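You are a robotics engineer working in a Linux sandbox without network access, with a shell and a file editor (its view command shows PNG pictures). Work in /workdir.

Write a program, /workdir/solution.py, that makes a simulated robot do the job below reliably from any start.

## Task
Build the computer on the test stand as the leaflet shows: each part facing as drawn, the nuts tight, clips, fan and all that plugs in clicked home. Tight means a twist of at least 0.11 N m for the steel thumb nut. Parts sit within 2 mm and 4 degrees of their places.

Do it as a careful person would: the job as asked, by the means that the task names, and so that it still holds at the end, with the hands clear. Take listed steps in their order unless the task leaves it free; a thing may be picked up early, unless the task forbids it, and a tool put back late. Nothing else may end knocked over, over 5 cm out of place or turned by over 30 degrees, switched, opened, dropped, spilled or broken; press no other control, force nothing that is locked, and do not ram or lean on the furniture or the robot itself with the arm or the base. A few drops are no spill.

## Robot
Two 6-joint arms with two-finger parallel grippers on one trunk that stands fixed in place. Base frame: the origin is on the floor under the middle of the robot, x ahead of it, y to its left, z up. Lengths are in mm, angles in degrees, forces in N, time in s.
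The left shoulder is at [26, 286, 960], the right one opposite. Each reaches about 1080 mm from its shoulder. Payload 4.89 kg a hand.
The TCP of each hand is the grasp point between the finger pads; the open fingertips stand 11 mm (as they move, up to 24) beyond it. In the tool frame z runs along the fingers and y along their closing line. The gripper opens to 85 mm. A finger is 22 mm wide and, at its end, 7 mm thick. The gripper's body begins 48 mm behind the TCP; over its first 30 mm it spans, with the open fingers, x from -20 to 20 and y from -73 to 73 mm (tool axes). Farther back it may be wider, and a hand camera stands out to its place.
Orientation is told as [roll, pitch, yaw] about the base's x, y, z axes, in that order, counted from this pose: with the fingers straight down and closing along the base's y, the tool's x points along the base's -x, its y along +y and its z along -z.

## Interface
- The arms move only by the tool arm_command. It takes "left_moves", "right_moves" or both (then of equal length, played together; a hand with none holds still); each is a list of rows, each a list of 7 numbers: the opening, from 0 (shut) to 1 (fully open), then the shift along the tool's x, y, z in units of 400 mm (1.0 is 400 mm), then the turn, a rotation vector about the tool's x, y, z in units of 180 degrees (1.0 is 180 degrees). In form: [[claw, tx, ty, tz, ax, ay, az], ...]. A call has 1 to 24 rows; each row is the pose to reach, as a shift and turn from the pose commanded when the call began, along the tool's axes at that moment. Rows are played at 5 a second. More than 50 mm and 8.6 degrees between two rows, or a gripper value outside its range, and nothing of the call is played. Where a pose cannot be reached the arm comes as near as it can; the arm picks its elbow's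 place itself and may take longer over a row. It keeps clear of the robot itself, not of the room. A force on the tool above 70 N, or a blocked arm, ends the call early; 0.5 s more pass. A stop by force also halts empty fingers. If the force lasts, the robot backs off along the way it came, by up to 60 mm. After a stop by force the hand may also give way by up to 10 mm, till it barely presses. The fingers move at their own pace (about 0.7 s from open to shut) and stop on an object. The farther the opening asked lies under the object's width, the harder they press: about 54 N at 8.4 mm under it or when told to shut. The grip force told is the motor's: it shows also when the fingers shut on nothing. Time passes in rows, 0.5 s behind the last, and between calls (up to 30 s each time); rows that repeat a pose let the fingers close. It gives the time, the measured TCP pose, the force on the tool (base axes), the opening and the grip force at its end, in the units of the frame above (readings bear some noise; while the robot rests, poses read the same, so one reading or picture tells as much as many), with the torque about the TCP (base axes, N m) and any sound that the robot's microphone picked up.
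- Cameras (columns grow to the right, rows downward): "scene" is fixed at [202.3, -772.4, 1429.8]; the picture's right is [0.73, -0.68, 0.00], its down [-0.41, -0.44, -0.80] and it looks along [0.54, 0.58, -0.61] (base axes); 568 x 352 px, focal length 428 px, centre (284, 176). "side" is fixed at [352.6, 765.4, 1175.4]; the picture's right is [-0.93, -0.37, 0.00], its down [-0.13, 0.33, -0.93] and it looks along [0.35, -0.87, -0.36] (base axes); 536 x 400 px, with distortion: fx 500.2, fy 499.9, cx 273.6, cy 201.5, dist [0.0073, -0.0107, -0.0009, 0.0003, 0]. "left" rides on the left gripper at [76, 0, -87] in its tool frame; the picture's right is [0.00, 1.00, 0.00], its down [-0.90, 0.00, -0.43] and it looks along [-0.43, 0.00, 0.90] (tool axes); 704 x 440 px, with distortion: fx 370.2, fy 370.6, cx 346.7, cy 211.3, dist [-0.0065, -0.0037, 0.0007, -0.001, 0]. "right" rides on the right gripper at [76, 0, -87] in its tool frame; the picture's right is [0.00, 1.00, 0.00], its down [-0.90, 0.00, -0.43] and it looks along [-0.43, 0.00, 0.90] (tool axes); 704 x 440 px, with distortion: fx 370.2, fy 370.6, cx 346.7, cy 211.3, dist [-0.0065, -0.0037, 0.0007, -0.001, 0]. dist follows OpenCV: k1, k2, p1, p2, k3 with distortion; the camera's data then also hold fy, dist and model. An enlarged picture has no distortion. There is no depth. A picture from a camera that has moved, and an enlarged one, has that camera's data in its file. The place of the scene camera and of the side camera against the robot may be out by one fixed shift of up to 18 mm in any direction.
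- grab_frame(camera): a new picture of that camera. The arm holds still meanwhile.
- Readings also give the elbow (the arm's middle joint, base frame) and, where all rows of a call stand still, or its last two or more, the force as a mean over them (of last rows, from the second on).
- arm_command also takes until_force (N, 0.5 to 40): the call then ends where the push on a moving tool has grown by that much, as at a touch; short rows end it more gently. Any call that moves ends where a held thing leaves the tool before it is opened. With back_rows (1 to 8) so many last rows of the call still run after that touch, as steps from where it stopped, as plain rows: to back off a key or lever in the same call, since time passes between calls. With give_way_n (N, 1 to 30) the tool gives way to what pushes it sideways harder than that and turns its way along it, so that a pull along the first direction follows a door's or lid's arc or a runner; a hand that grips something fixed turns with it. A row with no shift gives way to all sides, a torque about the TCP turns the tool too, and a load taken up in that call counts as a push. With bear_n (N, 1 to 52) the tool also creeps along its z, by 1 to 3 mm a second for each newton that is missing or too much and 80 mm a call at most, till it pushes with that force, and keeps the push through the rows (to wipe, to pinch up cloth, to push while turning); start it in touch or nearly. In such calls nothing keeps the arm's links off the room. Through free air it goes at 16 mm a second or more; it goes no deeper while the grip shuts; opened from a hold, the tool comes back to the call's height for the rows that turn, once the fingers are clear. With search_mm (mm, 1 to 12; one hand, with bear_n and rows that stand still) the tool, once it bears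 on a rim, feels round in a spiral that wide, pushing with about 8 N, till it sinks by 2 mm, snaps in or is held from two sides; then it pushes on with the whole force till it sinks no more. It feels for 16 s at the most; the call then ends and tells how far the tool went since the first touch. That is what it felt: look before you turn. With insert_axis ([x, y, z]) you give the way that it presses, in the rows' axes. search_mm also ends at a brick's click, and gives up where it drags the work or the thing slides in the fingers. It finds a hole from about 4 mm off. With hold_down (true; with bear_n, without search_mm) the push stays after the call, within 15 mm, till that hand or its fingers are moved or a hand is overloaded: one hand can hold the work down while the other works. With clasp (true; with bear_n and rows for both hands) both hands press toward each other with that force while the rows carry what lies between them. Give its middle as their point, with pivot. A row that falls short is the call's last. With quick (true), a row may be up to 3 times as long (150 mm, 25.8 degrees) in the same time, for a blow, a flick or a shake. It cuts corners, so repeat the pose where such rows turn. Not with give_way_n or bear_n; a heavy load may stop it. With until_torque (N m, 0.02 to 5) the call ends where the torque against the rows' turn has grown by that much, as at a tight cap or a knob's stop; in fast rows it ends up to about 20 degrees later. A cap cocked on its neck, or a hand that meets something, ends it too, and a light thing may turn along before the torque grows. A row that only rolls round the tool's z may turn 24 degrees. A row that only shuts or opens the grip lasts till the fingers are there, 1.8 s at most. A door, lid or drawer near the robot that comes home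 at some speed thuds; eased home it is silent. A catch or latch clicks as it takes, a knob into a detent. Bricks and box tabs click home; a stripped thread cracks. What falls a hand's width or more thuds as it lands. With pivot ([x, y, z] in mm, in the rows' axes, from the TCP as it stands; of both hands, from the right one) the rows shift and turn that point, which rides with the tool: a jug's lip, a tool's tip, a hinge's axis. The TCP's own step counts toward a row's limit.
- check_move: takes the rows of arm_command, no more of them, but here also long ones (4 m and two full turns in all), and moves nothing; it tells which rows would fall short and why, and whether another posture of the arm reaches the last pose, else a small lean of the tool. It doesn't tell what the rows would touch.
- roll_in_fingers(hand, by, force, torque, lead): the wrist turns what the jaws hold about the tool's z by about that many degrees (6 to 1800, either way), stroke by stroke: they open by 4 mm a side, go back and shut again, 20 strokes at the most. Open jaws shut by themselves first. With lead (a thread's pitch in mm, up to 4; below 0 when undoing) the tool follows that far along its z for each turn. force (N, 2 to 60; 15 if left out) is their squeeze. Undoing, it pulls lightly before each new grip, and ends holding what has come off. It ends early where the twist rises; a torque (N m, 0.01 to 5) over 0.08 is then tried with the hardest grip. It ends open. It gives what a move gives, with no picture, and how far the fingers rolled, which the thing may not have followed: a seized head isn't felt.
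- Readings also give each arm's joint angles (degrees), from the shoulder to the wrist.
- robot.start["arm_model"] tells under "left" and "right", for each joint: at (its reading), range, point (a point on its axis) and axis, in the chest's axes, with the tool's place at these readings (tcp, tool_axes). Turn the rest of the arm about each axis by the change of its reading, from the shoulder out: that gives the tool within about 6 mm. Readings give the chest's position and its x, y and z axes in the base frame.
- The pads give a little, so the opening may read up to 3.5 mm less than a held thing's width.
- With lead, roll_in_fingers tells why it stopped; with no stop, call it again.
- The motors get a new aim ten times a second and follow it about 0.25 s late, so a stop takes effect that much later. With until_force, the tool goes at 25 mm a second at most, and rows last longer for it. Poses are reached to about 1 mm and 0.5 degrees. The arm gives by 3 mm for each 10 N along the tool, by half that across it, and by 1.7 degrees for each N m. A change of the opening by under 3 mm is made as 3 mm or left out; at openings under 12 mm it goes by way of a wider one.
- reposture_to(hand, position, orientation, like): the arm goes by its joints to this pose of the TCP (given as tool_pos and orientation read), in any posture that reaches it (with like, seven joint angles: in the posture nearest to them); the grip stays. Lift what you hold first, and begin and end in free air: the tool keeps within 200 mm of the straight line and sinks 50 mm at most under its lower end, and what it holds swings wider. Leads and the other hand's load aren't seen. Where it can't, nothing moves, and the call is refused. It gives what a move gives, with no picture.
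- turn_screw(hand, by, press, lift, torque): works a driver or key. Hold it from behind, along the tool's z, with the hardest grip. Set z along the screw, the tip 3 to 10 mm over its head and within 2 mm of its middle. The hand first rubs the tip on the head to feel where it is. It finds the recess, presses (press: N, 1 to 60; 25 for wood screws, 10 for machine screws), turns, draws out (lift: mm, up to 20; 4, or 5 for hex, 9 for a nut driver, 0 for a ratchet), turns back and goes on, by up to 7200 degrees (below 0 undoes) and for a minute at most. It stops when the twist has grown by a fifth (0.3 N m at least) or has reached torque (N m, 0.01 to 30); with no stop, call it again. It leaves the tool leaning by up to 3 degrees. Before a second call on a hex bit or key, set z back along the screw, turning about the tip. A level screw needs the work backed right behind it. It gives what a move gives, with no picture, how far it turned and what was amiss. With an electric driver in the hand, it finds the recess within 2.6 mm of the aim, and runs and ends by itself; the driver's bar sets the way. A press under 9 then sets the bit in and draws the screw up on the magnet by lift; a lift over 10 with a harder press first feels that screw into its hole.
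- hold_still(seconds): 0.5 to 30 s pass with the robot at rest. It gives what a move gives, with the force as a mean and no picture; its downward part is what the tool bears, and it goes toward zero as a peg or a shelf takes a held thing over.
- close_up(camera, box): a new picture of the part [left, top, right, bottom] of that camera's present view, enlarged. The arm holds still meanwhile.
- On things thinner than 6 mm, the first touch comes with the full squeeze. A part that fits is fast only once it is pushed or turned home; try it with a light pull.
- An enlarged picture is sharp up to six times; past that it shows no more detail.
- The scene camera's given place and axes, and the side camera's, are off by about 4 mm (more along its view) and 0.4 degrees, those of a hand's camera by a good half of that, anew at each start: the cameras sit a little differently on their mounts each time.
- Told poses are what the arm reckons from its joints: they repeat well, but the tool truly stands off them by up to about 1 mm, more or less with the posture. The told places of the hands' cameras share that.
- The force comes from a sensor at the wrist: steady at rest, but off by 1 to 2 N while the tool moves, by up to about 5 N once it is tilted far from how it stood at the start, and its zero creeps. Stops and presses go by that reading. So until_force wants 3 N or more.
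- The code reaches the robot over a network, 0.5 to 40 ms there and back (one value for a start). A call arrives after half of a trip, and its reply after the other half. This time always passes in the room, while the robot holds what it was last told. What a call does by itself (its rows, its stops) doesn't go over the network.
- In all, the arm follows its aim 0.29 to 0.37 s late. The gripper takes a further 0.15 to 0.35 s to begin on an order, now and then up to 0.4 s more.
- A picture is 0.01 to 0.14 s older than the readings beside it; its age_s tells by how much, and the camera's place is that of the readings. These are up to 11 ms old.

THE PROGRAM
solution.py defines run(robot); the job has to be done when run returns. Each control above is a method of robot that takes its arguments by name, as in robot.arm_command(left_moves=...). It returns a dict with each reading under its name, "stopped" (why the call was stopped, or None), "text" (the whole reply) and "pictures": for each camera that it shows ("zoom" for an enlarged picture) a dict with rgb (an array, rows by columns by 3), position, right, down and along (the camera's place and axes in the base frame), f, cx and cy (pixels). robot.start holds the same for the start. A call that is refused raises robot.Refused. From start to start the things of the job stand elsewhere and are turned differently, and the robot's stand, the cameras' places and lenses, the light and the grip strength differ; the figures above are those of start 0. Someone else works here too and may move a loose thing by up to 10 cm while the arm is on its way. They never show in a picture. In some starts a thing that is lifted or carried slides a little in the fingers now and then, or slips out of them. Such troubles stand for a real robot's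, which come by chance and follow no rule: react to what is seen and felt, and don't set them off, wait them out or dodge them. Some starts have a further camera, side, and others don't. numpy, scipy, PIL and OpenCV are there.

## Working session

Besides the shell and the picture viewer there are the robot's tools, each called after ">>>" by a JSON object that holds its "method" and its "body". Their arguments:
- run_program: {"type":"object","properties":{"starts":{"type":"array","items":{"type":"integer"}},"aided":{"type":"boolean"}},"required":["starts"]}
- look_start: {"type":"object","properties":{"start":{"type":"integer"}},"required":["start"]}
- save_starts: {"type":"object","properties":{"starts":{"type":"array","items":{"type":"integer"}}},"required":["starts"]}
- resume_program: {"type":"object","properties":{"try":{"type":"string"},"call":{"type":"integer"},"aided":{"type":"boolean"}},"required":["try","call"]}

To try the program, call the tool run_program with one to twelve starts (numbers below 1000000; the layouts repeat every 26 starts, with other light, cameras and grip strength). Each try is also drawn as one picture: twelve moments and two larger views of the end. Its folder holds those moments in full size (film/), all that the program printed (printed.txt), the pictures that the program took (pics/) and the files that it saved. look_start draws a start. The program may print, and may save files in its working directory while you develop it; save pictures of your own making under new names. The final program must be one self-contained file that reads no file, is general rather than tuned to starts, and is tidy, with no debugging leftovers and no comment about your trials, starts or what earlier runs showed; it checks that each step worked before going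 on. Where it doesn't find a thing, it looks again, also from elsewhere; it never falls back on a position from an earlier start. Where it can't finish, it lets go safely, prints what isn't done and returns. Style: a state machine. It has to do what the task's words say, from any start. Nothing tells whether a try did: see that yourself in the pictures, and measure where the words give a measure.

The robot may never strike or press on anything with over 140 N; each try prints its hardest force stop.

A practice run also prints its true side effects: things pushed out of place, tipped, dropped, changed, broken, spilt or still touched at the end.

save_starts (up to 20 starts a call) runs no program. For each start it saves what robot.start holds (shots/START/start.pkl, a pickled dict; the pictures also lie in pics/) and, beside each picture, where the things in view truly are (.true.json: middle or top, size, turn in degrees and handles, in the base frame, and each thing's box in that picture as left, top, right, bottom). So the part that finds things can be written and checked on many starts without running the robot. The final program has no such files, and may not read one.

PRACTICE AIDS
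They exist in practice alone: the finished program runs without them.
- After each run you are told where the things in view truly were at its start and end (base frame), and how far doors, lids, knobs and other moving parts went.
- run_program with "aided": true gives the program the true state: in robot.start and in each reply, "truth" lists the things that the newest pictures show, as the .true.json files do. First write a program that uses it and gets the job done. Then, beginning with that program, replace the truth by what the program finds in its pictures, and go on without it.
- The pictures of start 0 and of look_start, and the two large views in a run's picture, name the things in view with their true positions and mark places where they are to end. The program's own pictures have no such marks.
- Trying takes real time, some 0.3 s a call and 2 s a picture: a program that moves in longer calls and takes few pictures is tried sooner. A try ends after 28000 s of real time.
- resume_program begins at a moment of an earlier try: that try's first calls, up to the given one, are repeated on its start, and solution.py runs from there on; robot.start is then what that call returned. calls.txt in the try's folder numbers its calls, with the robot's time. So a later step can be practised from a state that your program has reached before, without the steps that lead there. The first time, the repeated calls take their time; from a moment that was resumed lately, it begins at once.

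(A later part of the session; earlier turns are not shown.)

```bash
cd /workdir && cat src/h_detect.py src/e_fit.py
```

```text
# ----------------------------------------------------------------------------
# Finding things: templates are tried on the view from above, and the best places are fitted.
# ----------------------------------------------------------------------------

EDGE_BINS = 8
UNSEEN = 0.45


class Template:
    """What a kind shows from above with one side up: patches of colour and edges, as probe points."""

    def __init__(self, kind, up):
        shape, size = kind.shape, 110
        self.rest = shape.resting(up)
        grain = shape.radius / 50
        above = View(np.zeros((size, size, 3), np.uint8), 5000 / grain, (54.5, 54.5), pose(EZ * 5000, np.diag([1, -1, -1])), 1.0)
        pixels = np.indices((size, size), float).reshape(2, -1).T
        depth, owner, colours, _ = trace([(shape, self.rest)], above, pixels)
        points = above.position + above.rays(pixels) * np.where(owner == 0, depth, 5000)[:, None]
        broad, thin = [], []
        for colour in np.unique(colours[owner == 0], axis=0):
            mask = np.all(colours == colour, axis=1).reshape(size, size)
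            cells = mask.sum() * (grain / kind.cell) ** 2
            patch = np.random.default_rng(0).permutation(points[mask.ravel()])[:int(np.clip(math.sqrt(cells), 4, 16))]
            if cells > 10:
                width = 2 * (ndimage.distance_transform_edt(mask).max() - 0.5) * grain
                (broad if width > 1.4 * kind.cell else thin).append((tuple(colour), patch, cells))
        telling = max(broad + thin, key=lambda patch: length(colour_features(patch[0])[1:]))
        mostly_broad = sum(cells for _, _, cells in broad) > 2.3 * sum(cells for _, _, cells in thin)
        self.patches = broad + [patch for patch in thin if patch is telling or not mostly_broad]
        edges = EdgeSamples(shape, self.rest, above, 0.1)
        chosen = np.searchsorted(np.cumsum(edges.clear) / edges.clear.sum(), (np.arange(32) + 0.5) / 32)
        self.edge_headings = np.degrees(np.arctan2(-edges.across[chosen, 1], edges.across[chosen, 0]))
        self.probes = np.concatenate([patch for _, patch, _ in self.patches] + [edges.points[chosen]])
        self.sizes = np.array([len(patch) for _, patch, _ in self.patches] + [len(chosen)])
        self.radius = float(length(points[owner == 0, :2]).max())
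        turns = kind.turns if abs(up[2]) > 0.5 else 1
        count = 1 if turns == ROUND else math.ceil(2 * math.pi * self.radius / turns / (1.6 * kind.cell))
        self.yaws = np.arange(count) * 360.0 / turns / count


@functools.lru_cache(maxsize=None)
def template_of(kind, up):
    return Template(kind, vec(*up))


class TopView:
    """A view laid on a level plane round a point, with maps of where each colour and each edge direction shows."""

    def __init__(self, view, middle, radius, rim, cell, shows):
        self.view, self.cell, self.level = view, cell, middle[2]
        self.size = 2 * int((1.1 * (radius + rim) + 10) / cell) + 1
        self.corner = middle[:2] - cell * (self.size // 2)
        rows, columns = np.indices((self.size, self.size))
        self.places = self.corner + cell * np.stack([columns, rows], -1)
        points = np.dstack([self.places, np.full(rows.shape, self.level)])
        pixels, depth = view.project(points)
        self.seen = view.holds(pixels, 1) & (depth > 20) & ~view.behind_fingers(pixels)
        stride = int(np.clip(round(0.5 * cell * view.scale_at(middle)), 1, 4))
        self.features = view.sample(pixels, stride)
        self.edges = self._edge_maps(0.03 + 2 * view.grain(stride))
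        self.any_edge = functools.reduce(np.maximum, self.edges) * self.seen
        self.wanted = self.seen & (length(self.places - middle[:2]) < radius) & shows(view, points)
        self._colours = {}

    def _widened(self, values):
        values = cv2.dilate(np.where(self.seen, values, UNSEEN).astype(np.float32), np.ones((3, 3)))
        return cv2.blur(values, (2, 2), anchor=(0, 0)) / 2 + cv2.blur(values, (2, 2), anchor=(1, 1)) / 2

    def _edge_maps(self, floor):
        gx, gy = (cv2.Sobel(self.features, cv2.CV_32F, *order, scale=0.25) for order in ((1, 0), (0, 1)))
        xx, xy, yy = dot(gx, gx)[..., 0], dot(gx, gy)[..., 0], dot(gy, gy)[..., 0]
        strength = (xx + yy) / (xx + yy + (2 * floor) ** 2)
        double = np.arctan2(2 * xy, xx - yy)
        return [self._widened(strength * np.maximum(np.cos(double - np.float32(2 * np.pi * k / EDGE_BINS)), 0))
                for k in range(EDGE_BINS)]

    def colour(self, colour):
        if colour not in self._colours:
            expected = expected_features(vec(*colour), EZ).astype(np.float32)
            self._colours[colour] = self._widened(colour_match(self.features, expected))
        return self._colours[colour]

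    def _seeds(self, template):
        """The cells round which all of a template's colours, and edges, show in about the right amounts."""
        window = (2 * int(template.radius / self.cell) + 1,) * 2
        amounts = [cv2.boxFilter(np.maximum(self.colour(colour) - UNSEEN, 0), -1, window, normalize=False) / (0.55 * cells)
                   for colour, _, cells in template.patches]
        shares = np.minimum(amounts + [cv2.blur(self.any_edge, window) / 0.25], 1)
        return self.places[(shares.prod(0) > 0.25) & self.wanted]

    def _values(self, template, seeds, probes, every=1):
        """For some of the probes, each yaw (or every second) and each seed, the value of the probe's map."""
        eye, angles = self.view.position, template.yaws[::every]
        points = template.probes[probes]
        grow = ((eye[2] - self.level) / (eye[2] - self.level - points[:, 2]))[:, None, None]
        starts = np.rint((eye[:2] + (seeds - eye[:2]) * grow - self.corner) / self.cell)
        offsets = points[:, None, :1] * direction(angles) + points[:, None, 1:2] * direction(angles + 90)
        patch_layers = np.repeat(EDGE_BINS + np.arange(len(template.patches)), template.sizes[:-1])
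        bins = np.rint((template.edge_headings[:, None] + angles) * EDGE_BINS / 180) % EDGE_BINS
        layers = np.vstack([np.tile(patch_layers[:, None], len(angles)), bins])[probes]
        steps = np.rint(offsets * grow / self.cell) @ (1, self.size, 0) + layers * self.size ** 2
        maps = np.array(self.edges + [self.colour(colour) for colour, _, _ in template.patches])
        return maps.take(steps.astype(np.intp)[:, :, None] + (starts @ (1, self.size)).astype(np.intp)[:, None], mode="clip")

    def matches(self, template, count):
        """The best places of a template, as (score, pose)."""
        seeds, probes = self._seeds(template), np.arange(len(template.probes))
        most = max(80, 6000 // len(template.yaws))
        if len(seeds) > most:
            pieces = np.array_split(seeds, math.ceil(len(seeds) / (4 * most)))
            rough = np.concatenate([self._values(template, piece, probes[::3], 2).sum(0).max(0) for piece in pieces])
            seeds = seeds[np.argsort(-rough)[:most]]
        if not len(seeds):
            return []
        means = np.array([part.mean(0) for part in np.split(self._values(template, seeds, probes), np.cumsum(template.sizes)[:-1])])
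        scores = (means[-1] * np.exp(np.average(np.log(0.05 + 0.95 * means[:-1]), 0, template.sizes[:-1]))).T
        best, found = scores.max(1), []
        while len(found) < count and best.max() > 0.15:
            k = best.argmax()
            found.append((best[k], pose((*seeds[k], self.level), rot(EZ, template.yaws[scores[k].argmax()])) @ template.rest))
            best[length(seeds - seeds[k]) < max(0.35 * template.radius, 10)] = 0
        return found


def candidates(kinds, sights, all_ups=False, shows=lambda view, points: True):
    """Template matches for each kind, the best first, as (score, pose, view).

    Sights are (view, middle, radius); shows tells which points are worth searching in a view.
    """
    found = {kind: [] for kind in kinds}
    for view, middle, radius in sights:
        for cell in {kind.cell for kind in kinds}:
            alike = [kind for kind in kinds if kind.cell == cell]
            top = TopView(view, middle, radius, max(kind.shape.radius for kind in alike), cell, shows)
            for kind in alike:
                for up in kind.ups + kind.other_ups * all_ups:
                    found[kind] += [(*match, view) for match in top.matches(template_of(kind, tuple(up)), 3 * kind.count)]
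    return {kind: sorted(matches, key=lambda match: -match[0]) for kind, matches in found.items()}


def best_views(views, point, count=3):
    """The views that show a point largest, and well inside the picture."""
    rated = []
    for view in views:
        pixel, depth = view.project(point)
        if depth > 20 and view.holds(pixel, 12) and not view.behind_fingers(pixel):
            rated.append((view.scale_at(point) * unit(view.position - point)[2] ** 2, view))
    return [view for _, view in sorted(rated, key=lambda item: -item[0])[:count]]


def judge(kind, placed, views, others):
    """How well a placed thing explains the views, from 0 to about 1."""
    edges = edge_quality(kind.shape, placed, views, others, budget=200, tolerance=0.5)[0]
    return kind.faint * edges * colour_quality(kind.shape, placed, views, others)


def spun(kind, placed, spin):
    """A pose turned about the thing's middle by a rotation given in its own frame."""
    return placed @ pose(kind.shape.centre - spin @ kind.shape.centre, spin)


def look_alikes(kind, placed):
    """The other ways round that have nearly the outline of a pose."""
    spins = [rot(axis, 180) for axis in (EX, EY, EZ)[:0 if kind is NUT else 1 if kind.turns > 1 else 3]]
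    return [spun(kind, placed, spin) for spin in spins + [rot(EZ, 90), rot(EZ, -90)] * (kind is PROCESSOR)]


def near_misses(kind, placed):
    """The poses that a fit may have just missed: levelled, and shifted by one fin."""
    level = spun(kind, placed, rot_between(kind.side_up(placed), placed[2, :3]))
    pitch = EX * 3.55 if kind is COOLER else EY * 4 if kind is STICK else None
    return [level] + ([] if pitch is None else [level @ pose(pitch), level @ pose(-pitch)])


def refine(kind, start, views, others, reach, thorough=False):
    """Fit a kind to views from a rough pose, trying the other ways round, too.  Gives (score, pose)."""
    lean, budget, finest = 12 if kind.grips else 0.3, 250 if thorough else 120, 0.6 if thorough else 1.0

    def rated(placed):
        return judge(kind, placed, views, others) * kind.likelihood(placed), placed

    def fitted(placed, within):
        prior = placed, stiffness((3 * within, 3 * within, 12 if kind.grips else 1), (lean, lean, 10))
        return rated(fit_shape(kind.shape, placed, views, within, prior, others, budget=budget, finest=finest).pose)

    def best_of(results):
        return max(results, key=lambda result: result[0])

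    best = fitted(start, reach)
    if best[0] > 0.08:
        rivals = sorted(map(rated, look_alikes(kind, best[1])), key=lambda result: -result[0])[:1 + thorough]
        best = best_of([best] + [fitted(placed, 2) for score, placed in rivals if score > 0.6 * best[0]])
        best = best_of([best] + [fitted(placed, 2.5) for placed in near_misses(kind, best[1]) * thorough])
    return best


def nut_way_round(placed, axis):
    """A nut's pose with its top toward an axis: its two faces look alike."""
    return placed if placed[:3, 2] @ axis >= 0 else spun(NUT, placed, rot(EY, 180))


def hole_contrasts(placed, views):
    """For a clip's two ends, how much darker the middle is than the rim; not a number for an end that does not show."""
    ring, contrasts = direction(np.arange(0, 360, 30)), []
    for height, outward in ((0, -EZ), (34, EZ)):
        view = min(views, key=lambda v: angle_between(placed[:3, :3] @ outward, v.position - placed[:3, 3]))
        middle, rim = (np.median(view.sample(view.project(apply(placed, ring * radius + EZ * height))[0])[:, 0]) for radius in (1.3, 4.3))
        shows = angle_between(placed[:3, :3] @ outward, view.position - placed[:3, 3]) < 72
        contrasts.append(rim - middle if shows else np.nan)
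    return vec(*contrasts)


def clip_way_round(placed, views):
    """A clip's pose with its hole at the end that shows one."""
    lower, upper = np.nan_to_num(hole_contrasts(placed, views), nan=0.15)
    return placed if lower >= upper else spun(CLIP, placed, rot(EX, 180))


# ----------------------------------------------------------------------------
# Pictures, and fitting shapes to their edges.
# ----------------------------------------------------------------------------

DARK, BRIGHT = math.log(55), math.log(220)


def colour_features(rgb):
    """Log brightness, and two colour ratios that shading leaves alone."""
    logs = np.log(np.maximum(np.asarray(rgb, np.float32), 0) + np.float32(12))
    red, green, blue = logs[..., 0], logs[..., 1], logs[..., 2]
    return np.stack([(red + green + blue) / 3, red - green, (red + green) / 2 - blue], -1)


class View:
    """One undistorted picture with its camera; camera is the pose of right, down and along."""

    def __init__(self, rgb, focal, centre, camera, gain):
        self.rgb, self.focal, self.centre, self.camera, self.gain = rgb, focal, np.asarray(centre, float), camera, gain
        self.height, self.width = rgb.shape[:2]
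        self.blockers = []
        self.tool = None

    @property
    def position(self):
        return self.camera[:3, 3]

    def project(self, points):
        local = (np.asarray(points, float) - self.position) @ self.camera[:3, :3]
        depth = local[..., 2]
        return self.centre + self.focal * local[..., :2] / np.maximum(depth, 1.0)[..., None], depth

    def rays(self, pixels):
        flat = (np.asarray(pixels, float) - self.centre) / self.focal
        return np.concatenate([flat, np.ones(flat.shape[:-1] + (1,))], -1) @ self.camera[:3, :3].T

    def on_level(self, pixels, level):
        rays = self.rays(pixels)
        return self.position + rays * ((level - self.position[2]) / np.minimum(rays[..., 2:], -1e-3))

    def holds(self, pixels, border=0):
        return ((pixels[..., 0] >= border) & (pixels[..., 0] <= self.width - 1 - border)
                & (pixels[..., 1] >= border) & (pixels[..., 1] <= self.height - 1 - border))

    def _finger_mask(self):
        """Every fourth pixel that the own fingers hide."""
        mask = np.zeros((self.height // 4 + 1, self.width // 4 + 1), np.uint8)
        for shape, placed in self.blockers:
            for solid in shape.solids:
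                corners = np.clip(self.project(apply(placed, solid.vertices))[0] / 4, -5000, 5000)
                cv2.fillConvexPoly(mask, cv2.convexHull(corners.astype(np.int32)), 1)
        return cv2.dilate(mask, np.ones((3, 3))) > 0

    def behind_fingers(self, pixels):
        cells = (np.clip(pixels, 0, (self.width - 1, self.height - 1)) / 4).astype(int)
        return self._finger_mask[cells[..., 1], cells[..., 0]]

    def scale_at(self, point):
        """Pixels to the millimetre at a point."""
        return self.focal / max(float((point - self.position) @ self.camera[:3, 2]), 20.0)

    def features(self, stride):
        balanced = self.rgb * self.gain
        glare = cv2.inRange(self.rgb, (235, 235, 235), (255, 255, 255)) > 0
        balanced[glare] = 255 * np.min(self.gain)
        return colour_features(cv2.GaussianBlur(balanced, (0, 0), 0.8 * stride))

    def grain(self, stride):
        """The size of feature steps that noise makes."""
        rows = self.features(stride)[::8]
        return float(np.percentile(np.linalg.norm(rows[:, 2 * stride:] - rows[:, :-2 * stride], axis=2), 50))

    def sample(self, pixels, stride=1):
        grid = pixels.astype(np.float32).reshape(len(pixels), -1, 2)
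        values = cv2.remap(self.features(stride), grid, None, cv2.INTER_LINEAR, borderMode=cv2.BORDER_REPLICATE)
        return values.reshape(pixels.shape[:-1] + (3,))


def expected_features(colour, normal):
    """Features of a surface colour under light from above, and how much its shade, gloss and tint may vary."""
    lit = np.clip(normal[..., 2:], 0, 1)
    shade = 1.7 - 0.7 * lit
    glossy, deep = (np.all(colour == special, -1, keepdims=True) for special in (STEEL, HOLE))
    return np.concatenate([colour_features(colour * (0.62 + 0.38 * lit)), shade, 0.3 * glossy, shade + 0.7 * glossy + 5 * deep], -1)


def colour_match(seen, expected):
    """From 1 for a colour as expected down to 0."""
    brightness, warm, yellow, shade, gloss, slack = (expected[..., k] for k in range(6))
    tint = np.hypot(warm, yellow)
    scale = np.clip((seen[..., 1] * warm + seen[..., 2] * yellow) / np.maximum(tint ** 2, 1e-3), 0.6, 1.3)
    off_colour = ((seen[..., 1] - scale * warm) ** 2 + (seen[..., 2] - scale * yellow) ** 2) / (0.1 * (slack + tint)) ** 2
    gap = np.abs(np.clip(seen[..., 0], DARK, BRIGHT) - np.clip(brightness, DARK, BRIGHT))
    off_brightness = (np.maximum((gap - gloss) / shade - 0.15, 0) / 0.33) ** 2
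    return np.exp(-0.5 * np.minimum(off_colour + off_brightness, 30))


class EdgeSamples:
    """Points on the edges that a placed shape shows in a view, with the evidence found across each."""

    def __init__(self, shape, placed, view, reach, others=(), budget=500, region=None):
        self.view = view
        pixels_per_mm = view.scale_at(apply(placed, shape.centre) if region is None else region[0])
        self.stride = int(min(4, max(1, math.ceil(reach * pixels_per_mm / 16))))
        self._place(shape, placed, budget, region)
        if len(self.points):
            self._keep_visible([(shape, placed)] + list(others) + view.blockers)
        self.count = len(self.points)
        if self.count:
            self._measure(int(min(24, max(4, reach * pixels_per_mm / self.stride))))

    def _place(self, shape, placed, budget, region):
        view = self.view
        eye = apply(inverse(placed), view.position)
        facing = np.einsum("efk,ek->ef", shape.edge_normals, eye - shape.edge_ends.mean(1)) > 0
        edges = np.flatnonzero(np.where(shape.edge_smooth, facing[:, 0] != facing[:, 1], facing.any(1)))
        ends = apply(placed, shape.edge_ends[edges])
        pixels, _ = view.project(ends)
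        lengths = np.minimum(np.linalg.norm(pixels[:, 1] - pixels[:, 0], axis=1), 4000)
        bounds = np.r_[0, np.cumsum(lengths)]
        marks = np.arange(1.0, bounds[-1], 3.0)
        which = np.searchsorted(bounds, marks) - 1
        share = (marks - bounds[which]) / lengths[which]
        tangents = (ends[:, 1] - ends[:, 0])[which]
        points = ends[which, 0] + share[:, None] * tangents
        pixels, depth = view.project(points)
        keep = view.holds(pixels, 4) & (depth > 20)
        if region is not None:
            keep &= np.linalg.norm(points - region[0], axis=1) < region[1]
        keep = np.flatnonzero(keep)
        keep = keep[::max(1, len(keep) // (2 * budget))]
        self.edge, self.share = edges[which[keep]], share[keep]
        self.points, self.pixels, self.depth = points[keep], pixels[keep], depth[keep]
        along = view.project(self.points + tangents[keep] * 1e-3)[0] - self.pixels
        along /= np.maximum(np.linalg.norm(along, axis=1, keepdims=True), 1e-12)
        self.across = np.column_stack([-along[:, 1], along[:, 0]])

    def _keep_visible(self, bodies):
        count = len(self.points)
        gap = 1.5 * self.stride
        sides = np.vstack([self.pixels - gap * self.across, self.pixels + gap * self.across])
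        depth, owner, colour, normal = trace(bodies, self.view, sides)
        expected = expected_features(colour, normal).reshape(2, count, -1)
        depth, owner, normal = depth.reshape(2, count), owner.reshape(2, count), normal.reshape(2, count, 3)
        slack = 0.4 + 5 * gap * self.depth / self.view.focal
        behind = np.minimum(depth - self.depth, 1e3)
        keep = (behind.min(0) > -slack) & ((np.abs(behind) < slack) & (owner == 0)).any(0)
        known = owner >= 0
        change = np.linalg.norm((expected[0] - expected[1])[:, :3], axis=1)
        crease = np.sum(normal[0] * normal[1], axis=1) < 0.9
        keep &= ~known.all(0) | (change > 0.08) | crease | (behind.max(0) > 2 * slack + 1)
        self.clear = np.where(known.all(0), np.clip(change / 0.35, 0.25, 1.0), 1.0)[keep]
        self.expected, self.known = expected[:, keep], known[:, keep]
        for name in ("edge", "share", "points", "pixels", "depth", "across"):
            setattr(self, name, getattr(self, name)[keep])

    def _measure(self, steps):
        """Score each place along each sample's cross line as that sample's edge."""
        stride, rim = self.stride, 3
        line = np.arange(-steps - rim, steps + rim + 1) * float(stride)
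        along = np.column_stack([self.across[:, 1], -self.across[:, 0]])[:, None] * stride
        pixels = self.pixels[:, None] + line[None, :, None] * self.across[:, None]
        profile = sum(self.view.sample(pixels + k * along, stride) for k in (-1.5, 0, 1.5)) / 3
        slope = np.linalg.norm(profile[:, 2:] - profile[:, :-2], axis=2)[:, rim - 2:len(line) - rim]
        before, here, after = slope[:, :-2], slope[:, 1:-1], slope[:, 2:]
        peak = (here >= before) & (here > after)
        self.offsets = line[rim:-rim] + stride * peak * 0.5 * (before - after) / np.minimum(before - 2 * here + after, -1e-6)
        floor = 0.02 + 2 * self.view.grain(stride)
        strength = here ** 2 / (here ** 2 + (1.5 * floor) ** 2) * (here > floor)
        sides = (profile[:, :-2 * rim], profile[:, 2 * rim:])
        match = [colour_match(side, self.expected[k][:, None]) for k, side in enumerate(sides)]
        for k in (0, 1):
            other = colour_match(sides[k], self.expected[1 - k][:, None])
            match[k] = np.where(self.known[k][:, None], match[k], 1 - 0.4 * other)
        self.scores = peak * strength * (0.05 + 0.95 * match[0] * match[1]) * self.view.holds(pixels[:, rim:-rim], 2)

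    def pixel_gradient(self):
        """Change of each sample's place along its cross line for a shift of its point."""
        camera = self.view.camera[:3, :3]
        flat = (self.pixels - self.view.centre) / self.view.focal
        local = np.column_stack([self.across, -np.sum(self.across * flat, axis=1)])
        return (local * (self.view.focal / self.depth)[:, None]) @ camera.T

    def jacobian(self, pivot):
        """The same for a shift of the shape and a turn, in degrees, about a pivot."""
        gradient = self.pixel_gradient()
        return np.hstack([gradient, np.radians(np.cross(self.points - pivot, gradient))])

    def pull(self, predicted, spread):
        """Where each sample's edge most likely lies, and how sure that is."""
        near = self.scores * np.exp(-0.5 * ((self.offsets - predicted[:, None]) / spread) ** 2)
        total = near.sum(1)
        return (near * self.offsets).sum(1) / np.maximum(total, 1e-9), self.clear * total / (total + 0.25)

    def agreement(self, tolerance):
        """For each sample, the score of an edge within the tolerance, in pixels, of its place."""
        return (self.scores * (np.abs(self.offsets) <= tolerance)).max(1)


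def moved(placed, change, pivot):
    """The pose after a change of a shift and a turn about a pivot."""
    turn = rot_from_vector(change[3:])
    return pose(pivot + change[:3] + turn @ (placed[:3, 3] - pivot), turn @ placed[:3, :3])


def change_between(start, end, pivot):
    """The change that moved() needs to take start to end."""
    step = end @ inverse(start)
    return np.r_[apply(step, pivot) - pivot, rot_vector(step)]


def stiffness(shift, turn, axes=None):
    """Information matrix for spreads along and about the given axes (the base's by default)."""
    axes = np.eye(3) if axes is None else axes[:3, :3]
    matrix = np.zeros((6, 6))
    for block, spread in ((slice(0, 3), shift), (slice(3, 6), turn)):
        matrix[block, block] = axes @ np.diag(np.broadcast_to(np.asarray(spread, float), 3) ** -2.0) @ axes.T
    return matrix


def anneal(terms, information, bias, first_spread):
    """Solve for the change that lays samples on edges; terms are (samples, jacobian), spreads in mm."""
    change = np.zeros(len(bias))
    matrix = information
    for spread in np.geomspace(first_spread, first_spread / 3.5, 6):
        matrix, target = information.copy(), bias.copy()
        for samples, jacobian in terms:
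            pixels = max(spread * samples.view.focal / float(np.median(samples.depth)), 0.9 * samples.stride)
            found, sureness = samples.pull(jacobian @ change, pixels)
            weight = sureness / pixels ** 2 * min(1.0, 60.0 / samples.count)
            matrix += jacobian.T @ (jacobian * weight[:, None])
            target += jacobian.T @ (weight * found)
        change = np.linalg.solve(matrix, target)
    return change, matrix


class Fit:
    """The result of fitting: the pose, the share of edges confirmed, and the spread left in mm and degrees."""

    def __init__(self, placed, quality, count, spread):
        self.pose, self.quality, self.count, self.spread = placed, quality, count, spread


def fit_shape(shape, start, views, reach, prior=None, others=(), region=None, budget=500, finest=0.6):
    """Lay a shape's edges on those in the views, from a start that is within reach (mm).

    prior is (pose, information); region is (point, radius) and limits the edges used.
    """
    anchor, information = prior if prior is not None else (start, stiffness(3 * reach, 12))
    placed, matrix = start, information
    reaches = [reach]
    while reaches[-1] > finest:
        reaches.append(max(reaches[-1] * 0.5, finest))
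    for reach in reaches:
        pivot = apply(placed, shape.centre) if region is None else region[0]
        found = [EdgeSamples(shape, placed, view, reach, others, budget, region) for view in views]
        terms = [(samples, samples.jacobian(pivot)) for samples in found if samples.count > 3]
        bias = information @ change_between(placed, anchor, pivot)
        change, matrix = anneal(terms, information, bias, 0.6 * reach)
        placed = moved(placed, change, pivot)
    quality, count = edge_quality(shape, placed, views, others, region, budget, finest / 2)
    return Fit(placed, quality, count, np.sqrt(np.diag(np.linalg.inv(matrix))))


def edge_quality(shape, placed, views, others=(), region=None, budget=500, tolerance=0.3):
    """The share of a placed shape's edges that the views confirm, and the number of samples behind that."""
    total = weight = 0.0
    for view in views:
        samples = EdgeSamples(shape, placed, view, tolerance, others, budget, region)
        if samples.count:
            pixels = max(1.2, tolerance * view.focal / float(np.median(samples.depth)))
            total += float(samples.clear @ np.minimum(samples.agreement(pixels) / 0.5, 1))
            weight += float(samples.clear.sum())
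    return total / max(weight, 1.0), int(weight)


def colour_quality(shape, placed, views, others=()):
    """How well the faces of a placed shape show their colours, from 0 to 1; small patches count much."""
    colours, matches = [np.zeros((0, 3))], [np.zeros(0)]
    for view in views:
        corners = np.clip(view.project(apply(placed, shape.corners))[0], 0, (view.width - 1, view.height - 1))
        xs, ys = np.linspace(corners.min(0), corners.max(0), 36).T
        pixels = np.stack(np.meshgrid(xs, ys), -1).reshape(-1, 2)
        _, owner, colour, normal = trace([(shape, placed)] + list(others) + view.blockers, view, pixels)
        seen = owner == 0
        if seen.any() and np.ptp(corners, axis=0).min() > 2:
            colours.append(colour[seen])
            matches.append(colour_match(view.sample(pixels[seen], 1), expected_features(colour[seen], normal[seen])))
    _, patch, sizes = np.unique(np.concatenate(colours), axis=0, return_inverse=True, return_counts=True)
    if not len(sizes):
        return 0.0
    means = np.bincount(patch.ravel(), np.concatenate(matches)) / sizes
    return float(np.exp(np.average(np.log(0.1 + 0.9 * means), weights=np.sqrt(sizes))))
```

```bash
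cd /workdir && cat src/n_crew.py src/p_job.py
```

```text
# ----------------------------------------------------------------------------
# Both arms in the scene: getting about and looking.
# ----------------------------------------------------------------------------

# Changes to a wished view's tilt, azimuth and range, the smallest first.
WISH_CHANGES = sorted(itertools.product((0, 14, -14, 27, 40), (0, 20, -20, 40, -40, 65, -65, 95, -95), (0, 70, 160, 300)),
                      key=lambda change: abs(change[0]) / 14 + abs(change[1]) / 30 + change[2] / 70)
SURVEY_PLACES = [(x, y) for k, x in enumerate(range(-450, 451, 150)) for y in (-175, -5, 165)[::1 - 2 * (k % 2)]
                 if y < 100 or abs(x) > 160]
SIGHT_RADIUS = 125.0
VIEW_GAP, VIEW_HEIGHT = 18.0, 48.0


def look_for_stand(arms, swings):
    """Draw both arms back and find the stand from high above.  Gives its rough pose, or None."""
    def swing(arm, angle):
        arm.arrive(arm.kinematics.forward(postures_between(arm.kinematics, arm.posture, home_posture(angle))), FULL_OPENING)

    views = []
    for arm in arms:
        swing(arm, HOME_SWING)
    for arm in arms:
        own = []
        for angle in swings:
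            swing(arm, angle)
            own.append(arm.look())
        swing(arm, HOME_SWING)
        arm.gain[:] = 1.25 * bench_gain(own)
        views += own
    return find_stand(views)


class Lookout:
    """Moves the arms through free air, one at a time, and finds things with their cameras."""

    def __init__(self, arms, scene):
        self.arms, self.scene, self.planner = arms, scene, Planner(scene, arms)
        self.other = self.planner.other

    def nearest_arm(self, point):
        return min(self.arms, key=lambda arm: length(arm.kinematics.base - point) + 1e4 * bool(arm.grasp))

    def _in_the_way(self, arm):
        other = self.other(arm)
        return Boxes.joined([self.scene.obstacles(), other.boxes(other.posture, other.opening, other.grasp)])

    def _fly(self, arm, goal, opening):
        rows = find_route(arm, goal, arm.opening if opening is None else opening, self._in_the_way(arm), self.scene.level)
        if rows:
            later = arm.asked if opening is None else opening
            arm.arrive(rows, np.where(np.arange(len(rows)) < len(rows) // 2, min(arm.asked, later), later))
        return bool(rows)

    def park(self, arm):
        """Send an empty hand home."""
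        home = arm.kinematics.forward(home_posture())
        if not arm.grasp and distance(arm.aim, home)[0] > 20:
            self._fly(arm, home, FULL_OPENING)

    def travel(self, arm, goal, opening=None):
        """Bring a hand to a pose, with the other arm out of its way."""
        self.park(self.other(arm))
        if not self._fly(arm, goal, opening):
            raise Trouble(f"there is no clear way for the {arm.name} arm")

    def observe(self, arm, point, half, wish, targets=None, but=None):
        """A picture of a point from as near a wished (tilt, azimuth, range) as reach and a clear sight allow, or None."""
        other = self.other(arm)
        self.park(other)
        eyes = [eye_at(point, *vec(*wish) + change) for change in WISH_CHANGES if wish[0] + change[0] < 72]
        screens = Boxes.joined([other.boxes(other.posture, other.opening)]
                               + [thing.boxes() for thing in self.scene.things if thing is not but and not thing.held])
        obstacles = Boxes.joined([self._in_the_way(arm), Boxes.at([(*BENCH_AREA, (0, VIEW_HEIGHT - VIEW_GAP))], self.scene.stand.pose)])

        @functools.cache
        def hidden(k):
            return np.mean(sight_lines(eyes[k], [point] if targets is None else targets).gaps(screens, 1) < 0)

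        def roomy_viewpoints():
            for least, most in ((-1, 0.15), (0.15, 0.6), (0.6, 1)):
                for k, eye in enumerate(eyes):
                    tools = viewpoints(arm, eye, point)[:8] if least < hidden(k) <= most else []
                    if len(tools):
                        yield from tools[arm.boxes(arm.kinematics.solve(tools), FULL_OPENING).gaps(obstacles, VIEW_GAP) >= VIEW_GAP][:2]

        for tool in itertools.islice(roomy_viewpoints(), 10):
            if self._fly(arm, tool, FULL_OPENING):
                return arm.look(point, half)
        return None

    def calibrate_cameras(self):
        """Find each camera's mount and colour balance, and with them the exact poses of stand and leaflet."""
        stand, found = self.scene.stand, []
        for arm in self.arms:
            self.park(self.other(arm))
            pad_views = []
            for opening in (70, 25):
                arm.set_opening(opening)
                pad_views.append(arm.look(apply(arm.pose, 5 * EZ), max(22, 0.42 * opening)))
            middle = stand.pose[:3, 3] + 10 * EZ
            toward = heading(arm.kinematics.base - middle)
            views = [self.observe(arm, middle, None, (32, toward + turn, 300), but=stand) for turn in (-65, 0, 65)]
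            views = [view for view in views if view]
            if not views:
                raise Trouble(f"the {arm.name} camera cannot get a view of the stand")
            arm.gain[:] = bench_gain(views, stand.pose)
            for view in views:
                view.gain = arm.gain
            rough = fit_shape(STAND.shape, stand.pose, views, 30, finest=4).pose
            found.append((calibrate(arm, pad_views, views, rough, (8, 5, 3, 2, 1.2, 0.8)), views))
        ranges = [np.mean([length(view.position - middle) for view in views]) for _, views in found]
        mean = blend(found[0][0], found[1][0], ranges[0] ** 4 / (ranges[0] ** 4 + ranges[1] ** 4))
        stand.pose = pose(mean[:3, 3], rot(EZ, heading(mean[:3, 0])))
        self.scene.fit_leaflet(found[0][1] + found[1][1])

    def sweep(self, places, tilt, turn, range_mm):
        """Pictures of places, from a side that is turned from the robot's, as sights for Scene.discover."""
        sights = []
        for place in sorted(places, key=lambda place: self.nearest_arm(place).name):
            arm = self.nearest_arm(place)
            view = self.observe(arm, place, None, (tilt, heading(arm.kinematics.base - place) + turn, range_mm), [place + 45 * EZ])
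            if view:
                sights.append((view, place, SIGHT_RADIUS * range_mm / 255))
        return sights

    def survey(self, tilt, turn, shift):
        """Sights of the whole bench."""
        return self.sweep(apply(self.scene.stand.pose, [(x + shift, y, 6) for x, y in SURVEY_PLACES]), tilt, turn, 255)

    def close_views(self, thing):
        """Two enlarged pictures of a thing; a lying clip is seen from one of its ends."""
        arm, shape = self.nearest_arm(thing.centre), thing.kind.shape
        toward = arm.kinematics.base - thing.centre
        tilt, azimuth, apart = 28, heading(toward), 55
        if thing.kind is CLIP and abs(thing.pose[2, 2]) < 0.7:
            tilt, azimuth, apart = 45, heading(thing.pose[:3, 2] * np.sign(thing.pose[:3, 2] @ toward)), 28
        corners = apply(thing.pose, shape.corners)
        targets = 0.8 * corners[np.argsort(corners[:, 2])[4:]] + 0.2 * thing.centre + 3 * EZ
        views = [self.observe(arm, thing.centre, shape.radius + 30, (tilt, azimuth + turn, 190 + 0.6 * shape.radius), targets, thing)
                 for turn in (-apart, apart)]
        return [view for view in views if view]

    def locate(self, thing):
        """Find a loose thing exactly, and its near neighbours.  Tells whether it is there."""
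        views = self.close_views(thing)
        if not views or not self.scene.relocate(thing, views):
            return False
        for other in self.scene.near(thing.centre, thing.kind.shape.radius + 15, thing):
            if other.loose and not other.exact and other.boxes().gaps(thing.boxes(), 22)[0] < 22 and len(best_views(views, other.centre)) > 1:
                self.scene.relocate(other, views)
        return True

    def register(self, view, base, point, held=()):
        """Correct a view's place by the stand or the board as it shows round a point.  Gives the correction."""
        radius = 75 if base.kind is BOARD else 200
        others = list(held) + [thing.body for thing in self.scene.near(point, radius, base) if thing.kind.grips]
        seen = fit_shape(base.kind.shape, base.pose, [view], 3, (base.pose, stiffness(1.5, 0.4)), others, (point, radius)).pose
        correction = base.pose @ inverse(seen)
        view.camera, view.blockers = correction @ view.camera, [(shape, correction @ placed) for shape, placed in view.blockers]
        return correction


# ----------------------------------------------------------------------------
# The job, as a state machine.
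# ----------------------------------------------------------------------------

MOST_SETBACKS = 12
MOST_INSERTIONS = 4

# Ever wider searches of the whole bench: the views' tilt and turn, and the shift of their places.
SEARCHES = [(22, 60, 50), (22, -60, -50), (38, 0, 75)]


class State(enum.Enum):
    CALIBRATE = enum.auto()
    SURVEY = enum.auto()
    CHOOSE = enum.auto()
    SEARCH = enum.auto()
    LOCATE = enum.auto()
    NUDGE = enum.auto()
    PICK = enum.auto()
    CARRY = enum.auto()
    PASS_OVER = enum.auto()
    PUT_DOWN = enum.auto()
    INSERT = enum.auto()
    PRESS = enum.auto()
    TIGHTEN = enum.auto()
    CHECK = enum.auto()
    RECOVER = enum.auto()
    FINISH = enum.auto()
    DONE = enum.auto()


class Job:
    """Goes through the leaflet's steps.  Each state is the method of its name and gives the next state."""

    def __init__(self, robot):
        self.robot = robot
        self.arms = [Arm(robot, "left"), Arm(robot, "right")]
        self.crew = self.scene = None
        self.step = 0
        self.thing = self.way = self.hint = None
        self.aside = self.clicked = False
        self.setbacks = self.searches = self.insertions = self.presses = 0

    def run(self, state=State.CALIBRATE):
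        while state is not State.DONE:
            try:
                state = getattr(self, state.name.lower())()
            except (Trouble, self.robot.Refused) as trouble:
                print(f"{state.name.lower()}: {trouble}")
                self.setbacks += 1
                state = State.DONE if state is State.FINISH else State.FINISH if self.setbacks > MOST_SETBACKS else State.RECOVER

    @property
    def kind(self):
        return STEPS[self.step][0]

    @property
    def base(self):
        """What the present step's part goes onto."""
        return self.scene.stand if self.kind is BOARD else self.scene.of_kind(BOARD)[0]

    @property
    def seat(self):
        return self.base.pose @ STEPS[self.step][1]

    def _lose(self, thing, place):
        """Forget a thing that is not where it was thought to be, and look for it round a place."""
        self.scene.things.remove(thing)
        if thing.score < SURE:
            self.scene.false_sightings.append((thing.kind, thing.centre))
        self.thing, self.hint = None, place
        return State.SEARCH

    def _unseat(self):
        """Take the part that failed in its seat for a loose thing again."""
        self.thing.seat, self.thing.exact, self.presses = None, False, 0
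        raise Trouble(f"the {self.kind.name} is not in its seat")

    def calibrate(self):
        stand = look_for_stand(self.arms, vec(-40, -5, 30) + 12 * (self.setbacks % 3 - 1) * bool(self.setbacks))
        if stand is None:
            raise Trouble("the test stand is not in sight")
        self.scene = Scene(stand)
        crew = Crew(self.arms, self.scene)
        crew.calibrate_cameras()
        self.crew = crew
        return State.SURVEY

    def survey(self):
        middle = self.scene.stand.pose[:3, 3] + 10 * EZ
        sights = self.crew.survey(0, 0, 0) + self.crew.sweep([middle], 30, 0, 255)
        self.scene.discover(sights, [BOARD] + FIXTURES + PARTS[1:])
        self.scene.discover(sights, PARTS, True)
        self.scene.find_pedestal(sights)
        return State.CHOOSE

    def choose(self):
        """Pick the thing to deal with: all parts have to be known, and the seat free, before the mainboard covers the stand."""
        if self.step == len(STEPS) or self.setbacks > MOST_SETBACKS:
            return State.FINISH
        loose = [thing for thing in self.scene.things if thing.loose]
        wanted = PARTS if self.kind is BOARD and self.searches < 2 else [self.kind]
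        parts = [thing for thing in loose if thing.kind is self.kind]
        doubtful = [thing for thing in loose if thing.score < SURE and thing.kind in wanted]
        if doubtful:
            self.thing = doubtful[0]
            return State.CHOOSE if self.crew.locate(self.thing) else self._lose(self.thing, self.thing.centre)
        if not parts or (wanted is PARTS and any(self.scene.missing(kind) for kind in PARTS)):
            return State.SEARCH
        part = min(parts, key=lambda thing: length(thing.centre - self.seat[:3, 3]) + 200 * (len(thing.failed_grasps) + thing.stuck))
        low, high = self.kind.shape.low - 14, self.kind.shape.high + 14
        floor = self.base.pose[2, 3] - self.seat[2, 3]
        room = Boxes.at([((low[0], high[0]), (low[1], high[1]), (floor + 1, high[2] + 40))], self.seat)
        self.thing = (self.scene.loose_in(room, part) + [part])[0]
        self.aside = self.thing is not part
        return State.LOCATE

    def search(self):
        """Look for missing things: round the last hint, else over the whole bench from ever new sides."""
        if self.hint is not None:
            place, self.hint = self.hint * (1, 1, 0) + (self.scene.level + 6) * EZ, None
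            sights = self.crew.sweep([place], 18, 70, 290) + self.crew.sweep([place], 18, -70, 290)
        elif self.searches < len(SEARCHES):
            sights = self.crew.survey(*SEARCHES[self.searches])
            self.searches += 1
            self.scene.false_sightings.clear()
        else:
            print(f"no {self.kind.name} was found")
            return State.FINISH
        self.scene.discover(sights, FIXTURES + PARTS, True)
        return State.CHOOSE

    def locate(self):
        """Find the chosen thing exactly, and a way to take it up; what lies on it or too near goes aside first."""
        thing, planner = self.thing, self.crew.planner
        if not self.crew.locate(thing):
            self.setbacks += thing.score >= SURE
            return self._lose(thing, thing.centre)
        cover = self.scene.lying_on(thing)
        if not cover:
            self.way = None if self.aside else planner.way_to_turn(thing) or planner.way_to_seat(thing, self.seat)
            self.way = self.way or planner.way_aside(thing)
            if self.way:
                return State.PICK if self.way.grasp else State.NUDGE
            thing.stuck = True
        self.setbacks += 1
        self.thing, self.aside = cover or self.scene.nearest_loose(thing), True
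        if not self.thing or self.setbacks > MOST_SETBACKS:
            raise Trouble(f"no hand gets at the {thing.kind.name}")
        return State.LOCATE

    def nudge(self):
        self.setbacks += 1
        self.crew.nudge(self.way, self.thing)
        self.scene.unstick()
        return State.CHOOSE

    def pick(self):
        self.crew.pick(self.way)
        self.insertions = 0
        return State.CARRY

    def carry(self):
        """Decide where the held thing goes: into its seat, to the other hand, or down on the bench."""
        arm, planner = self.crew.holder, self.crew.planner
        if self.aside or self.insertions >= MOST_INSERTIONS:
            self.way = planner.way_down(arm, arm.grasp, self.thing.pose, None if self.aside else self.seat)
        else:
            self.way = planner.way_on(arm, self.seat)
        if not self.way:
            raise Trouble(f"there is no free spot for the {self.thing.kind.name}")
        return State.INSERT if self.way.seats else State.PUT_DOWN if self.way.arm is arm else State.PASS_OVER

    def pass_over(self):
        self.insertions += 1
        self.crew.pass_over(self.way)
        self.insertions -= 1
        return State.CARRY

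    def put_down(self):
        self.crew.put_down(self.way)
        self.setbacks += not self.aside
        self.scene.unstick()
        return State.CHOOSE

    def insert(self):
        self.insertions += 1
        self.hint = self.thing.centre if self.kind is BOARD else None
        self.clicked = self.crew.insert(self.way, self.base)
        self.thing.pose = self.thing.seat = self.seat
        return State.TIGHTEN if self.kind is NUT else State.CHECK

    def press(self):
        self.presses += 1
        self.clicked = self.crew.press(self.thing, self.base)
        self.way = None
        return State.CHECK

    def tighten(self):
        self.presses += 1
        self.way = self.crew.tighten(self.thing, self.base)
        self.clicked = True
        return State.CHECK

    def check(self):
        """See that the part sits in its seat, from where the hand is and, in doubt, from two sides."""
        needs_click = (self.kind.clicks or self.kind is NUT) and not self.clicked
        for arm in (self.way.arm, None) if self.way else (None,):
            sideways, height, turn = self.crew.seat_error(self.thing, self.base, arm)
            home = sideways < 1.6 and height < (2.5 if self.clicked and self.kind.clicks else 1.2) and turn < 3
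            if home:
                break
        if home and (not needs_click or (self.presses >= 2 and height < 0.5 and self.kind is not NUT)):
            print(f"{self.kind.name} fitted")
            self.step += 1
            self.thing = None
            self.setbacks = self.searches = self.presses = 0
            self.scene.unstick()
            return State.CHOOSE if self.hint is None else State.SEARCH
        if sideways < 2.5 and turn < 10 and height < self.kind.entry and self.presses < (6 if self.kind is NUT else 3):
            return State.TIGHTEN if self.kind is NUT else State.PRESS
        return self._unseat()

    def recover(self):
        """Get the hands clear and find out what they hold."""
        if not self.crew:
            return State.CALIBRATE
        for arm in sorted(self.arms, key=lambda arm: bool(arm.grasp)):
            arm.aim = arm.pose
            if arm.grasp:
                arm.draw_back(EZ, 10 + arm.grasp.thing.kind.entry)
            elif arm.asked < FULL_OPENING:
                arm.let_go(min(max(arm.asked, arm.opening + 6), FULL_OPENING))
        arm = self.crew.holder
        if arm and self.crew.still_holds(arm):
            return State.CARRY
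        if arm:
            place, arm.grasp = apply(arm.held_pose, self.thing.kind.shape.centre), None
            return self._lose(self.thing, place)
        if self.thing and self.thing.seat is not None:
            self.way, self.clicked = None, self.clicked and self.kind is not NUT
            return State.CHECK
        return State.CHOOSE if len(self.scene.things) > 2 else State.SURVEY

    def finish(self):
        """Lay down what is still held, take the hands clear and tell what is not done."""
        if self.step < len(STEPS):
            print("not done: " + ", ".join(kind.name for kind, _ in STEPS[self.step:]))
        arm = self.crew and self.crew.holder
        if arm:
            self.crew.lay_off(arm)
        for arm in self.arms if self.crew else ():
            self.crew.park(arm)
        return State.DONE


def run(robot):
    Job(robot).run()
```

```bash
cd /workdir && cat src/c_solid.py && cat tools/t_reloc2.py && ls /tmp/ds | wc -l
```

```text
# ----------------------------------------------------------------------------
# Shapes: every thing is a set of coloured convex solids.
# ----------------------------------------------------------------------------

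class Solid:
    """A convex solid spanned between two polygons with equally many corners."""

    def __init__(self, lower, upper, colour, smooth=False):
        lower, upper = np.asarray(lower, float), np.asarray(upper, float)
        count = len(lower)
        self.colour = np.asarray(colour, float)
        self.vertices = np.vstack([lower, upper])
        ring, after = np.arange(count), np.roll(np.arange(count), -1)
        caps = [np.cross(p - p.mean(0), p[after] - p.mean(0)).sum(0) for p in (lower, upper)]
        normals = np.vstack([np.cross(upper[after] - lower, upper - lower[after]), caps])
        anchors = np.vstack([lower, lower[:1], upper[:1]])
        normals /= np.linalg.norm(normals, axis=1, keepdims=True)
        normals *= np.sign(np.sum(normals * (anchors - self.vertices.mean(0)), axis=1))[:, None]
        self.normals, self.offsets = normals, np.sum(normals * anchors, axis=1)
        self.edge_ends = np.stack([np.vstack([lower, upper, lower]), np.vstack([lower[after], upper[after], upper])], 1)
        faces = np.stack([np.tile(ring, 3), np.r_[[count] * count, [count + 1] * count, np.roll(ring, 1)]], 1)
        self.edge_normals = normals[faces]
        self.edge_smooth = np.r_[np.zeros(2 * count, bool), np.full(count, smooth)]


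def extrude(axis, span, polygon, colour, smooth=False, far_polygon=None):
    """A prism along axis 'x', 'y' or 'z'; the polygon lists the two other coordinates in their order."""
    index = "xyz".index(axis)
    ends = (polygon, polygon if far_polygon is None else far_polygon)
    lower, upper = (np.insert(np.asarray(p, float), index, level, axis=1) for p, level in zip(ends, span))
    return Solid(lower, upper, colour, smooth)


def box(xs, ys, zs, colour):
    return extrude("z", zs, [(xs[0], ys[0]), (xs[1], ys[0]), (xs[1], ys[1]), (xs[0], ys[1])], colour)


def about(middle, size):
    return middle - size / 2, middle + size / 2


def cylinder(axis, span, centre, diameter, colour, far_diameter=None, sides=24):
    angles = (np.arange(sides) + 0.5) * 2 * np.pi / sides
    circle = np.column_stack([np.cos(angles), np.sin(angles)]) / 2
    far = diameter if far_diameter is None else far_diameter
    return extrude(axis, span, circle * diameter + centre, colour, sides > 8, circle * far + centre)


def wall(axis, span, inner, outer, zs, lead, colour):
    """A socket's wall along axis 'x' or 'y' with a lead-in (width, depth) at its inner top edge."""
    top_inner = inner + math.copysign(lead[0], outer - inner)
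    profile = [(outer, zs[0]), (inner, zs[0]), (inner, zs[1] - lead[1]), (top_inner, zs[1]), (outer, zs[1])]
    return extrude(axis, span, profile, colour)


def socket(centre, inner, outer, zs, lead, colour, corners=None):
    """Four walls round a rectangular pocket; with corners, only wall pieces that long at each corner."""
    solids = []
    for along, axis in enumerate("xy"):
        across = 1 - along
        low, high = about(centre[along], outer[along])
        spans = [(low, high)] if corners is None else [(low, low + corners[along]), (high - corners[along], high)]
        for span, sign in itertools.product(spans, (-0.5, 0.5)):
            solids.append(wall(axis, span, centre[across] + sign * inner[across],
                               centre[across] + sign * outer[across], zs, lead, colour))
    return solids


class Shape:
    """Solids for the eye, and boxes (x, y and z spans) for keeping clear."""

    def __init__(self, solids):
        self.solids = solids
        self.edge_ends = np.concatenate([s.edge_ends for s in solids])
        self.edge_normals = np.concatenate([s.edge_normals for s in solids])
        self.edge_smooth = np.concatenate([s.edge_smooth for s in solids])
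        self.vertices = np.concatenate([s.vertices for s in solids])
        self.first_vertex = np.cumsum([0] + [len(s.vertices) for s in solids[:-1]])
        self.low, self.high = self.vertices.min(0), self.vertices.max(0)
        self.centre = (self.low + self.high) / 2
        self.radius = float(np.linalg.norm(self.vertices - self.centre, axis=1).max())
        self.spans = np.array([np.column_stack([s.vertices.min(0), s.vertices.max(0)]) for s in solids])
        self.hull = self.spans[np.ptp(self.spans, axis=2).min(1) > 0.1]
        self.inside = np.concatenate([0.75 * s.vertices + 0.25 * s.vertices.mean(0) for s in solids])
        self.corners = np.array(list(itertools.product(*zip(self.low, self.high))))

    def wire(self):
        """Points along all edges, about a millimetre apart."""
        return np.concatenate([np.linspace(a, b, int(length(b - a)) + 2) for a, b in self.edge_ends])

    def holds(self, points, rim=0.0):
        """Which of the points, given in its own frame, lie in its boxes or within a rim of them."""
        return np.all((points[:, None] > self.hull[:, :, 0] - rim) & (points[:, None] < self.hull[:, :, 1] + rim), axis=2).any(1)

    def resting(self, up):
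        """The pose in which it stands over the origin with a direction of its own up."""
        rotation = rot_between(up, EZ)
        return pose(-(rotation @ self.centre) * (1, 1, 0) - EZ * (self.vertices @ rotation[2]).min(), rotation)


def trace(bodies, view, pixels):
    """Cast the rays of pixels into bodies, a list of (shape, pose).

    Gives for each ray the depth, the body's index (-1 for none), the colour and the normal of what it meets.
    """
    count = len(pixels)
    depth, owner = np.full(count, np.inf), np.full(count, -1)
    colour, normal = np.zeros((count, 3)), np.zeros((count, 3))
    rays = view.rays(pixels)
    for index, (shape, placed) in enumerate(bodies):
        corners, corner_depth = view.project(apply(placed, shape.vertices))
        behind = np.minimum.reduceat(corner_depth, shape.first_vertex) < 5
        low = np.minimum.reduceat(corners, shape.first_vertex)
        high = np.maximum.reduceat(corners, shape.first_vertex)
        near = ((pixels[:, 0] >= low[:, :1]) & (pixels[:, 0] <= high[:, :1])
                & (pixels[:, 1] >= low[:, 1:]) & (pixels[:, 1] <= high[:, 1:]) & ~behind[:, None])
        origin = apply(inverse(placed), view.position)
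        local = rays @ placed[:3, :3]
        for number in np.flatnonzero(near.any(1)):
            solid, which = shape.solids[number], np.flatnonzero(near[number])
            slope = local[which] @ solid.normals.T
            slope[np.abs(slope) < 1e-9] = 1e-9
            crossing = (solid.offsets - solid.normals @ origin) / slope
            entering = np.where(slope < 0, crossing, -np.inf)
            face = entering.argmax(1)
            enter = entering[np.arange(len(which)), face]
            hit = (enter < np.where(slope > 0, crossing, np.inf).min(1)) & (enter < depth[which]) & (enter > 0)
            which = which[hit]
            depth[which], owner[which], colour[which] = enter[hit], index, solid.colour
            normal[which] = solid.normals[face[hit]] @ placed[:3, :3].T
    return depth, owner, colour, normal
from ck import *
D.log=open('/dev/null','w'); D.draw=False; D.out='/tmp'
class J: robot=None
D.job=J(); k0,kn=int(sys.argv[1]),int(sys.argv[2])
for f in sorted(glob.glob('/tmp/ds/*.pkl'))[k0::kn]:
    sc,th,views,note=loader(f,None); J.scene=sc; kind=th.kind; old=th.pose; s0=th.score; oth=sc.occluders(kind,th.pose,th)
    ok=sc.relocate(th,views); p=th.pose
    e,n=edge_quality(kind.shape,p,views,oth,budget=200,tolerance=.5); n0=edge_quality(kind.shape,p,[v for v in views],(),budget=200,tolerance=.5)[1]
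    print(os.path.basename(f)[:-4],kind.name.replace(' ','_'),ok,'prior %.2f judge %.2f edge %.2f vis %.2f'%(s0,judge(kind,p,views,oth),e,n/max(n0,1)),'upz %.2f'%p[2,2],'low %.0f'%(apply(p,kind.shape.vertices)[:,2].min()-sc.level),'mv %.0f'%length(apply(p,kind.shape.centre)-apply(old,kind.shape.centre)),'|',note[1],flush=True)
336
```

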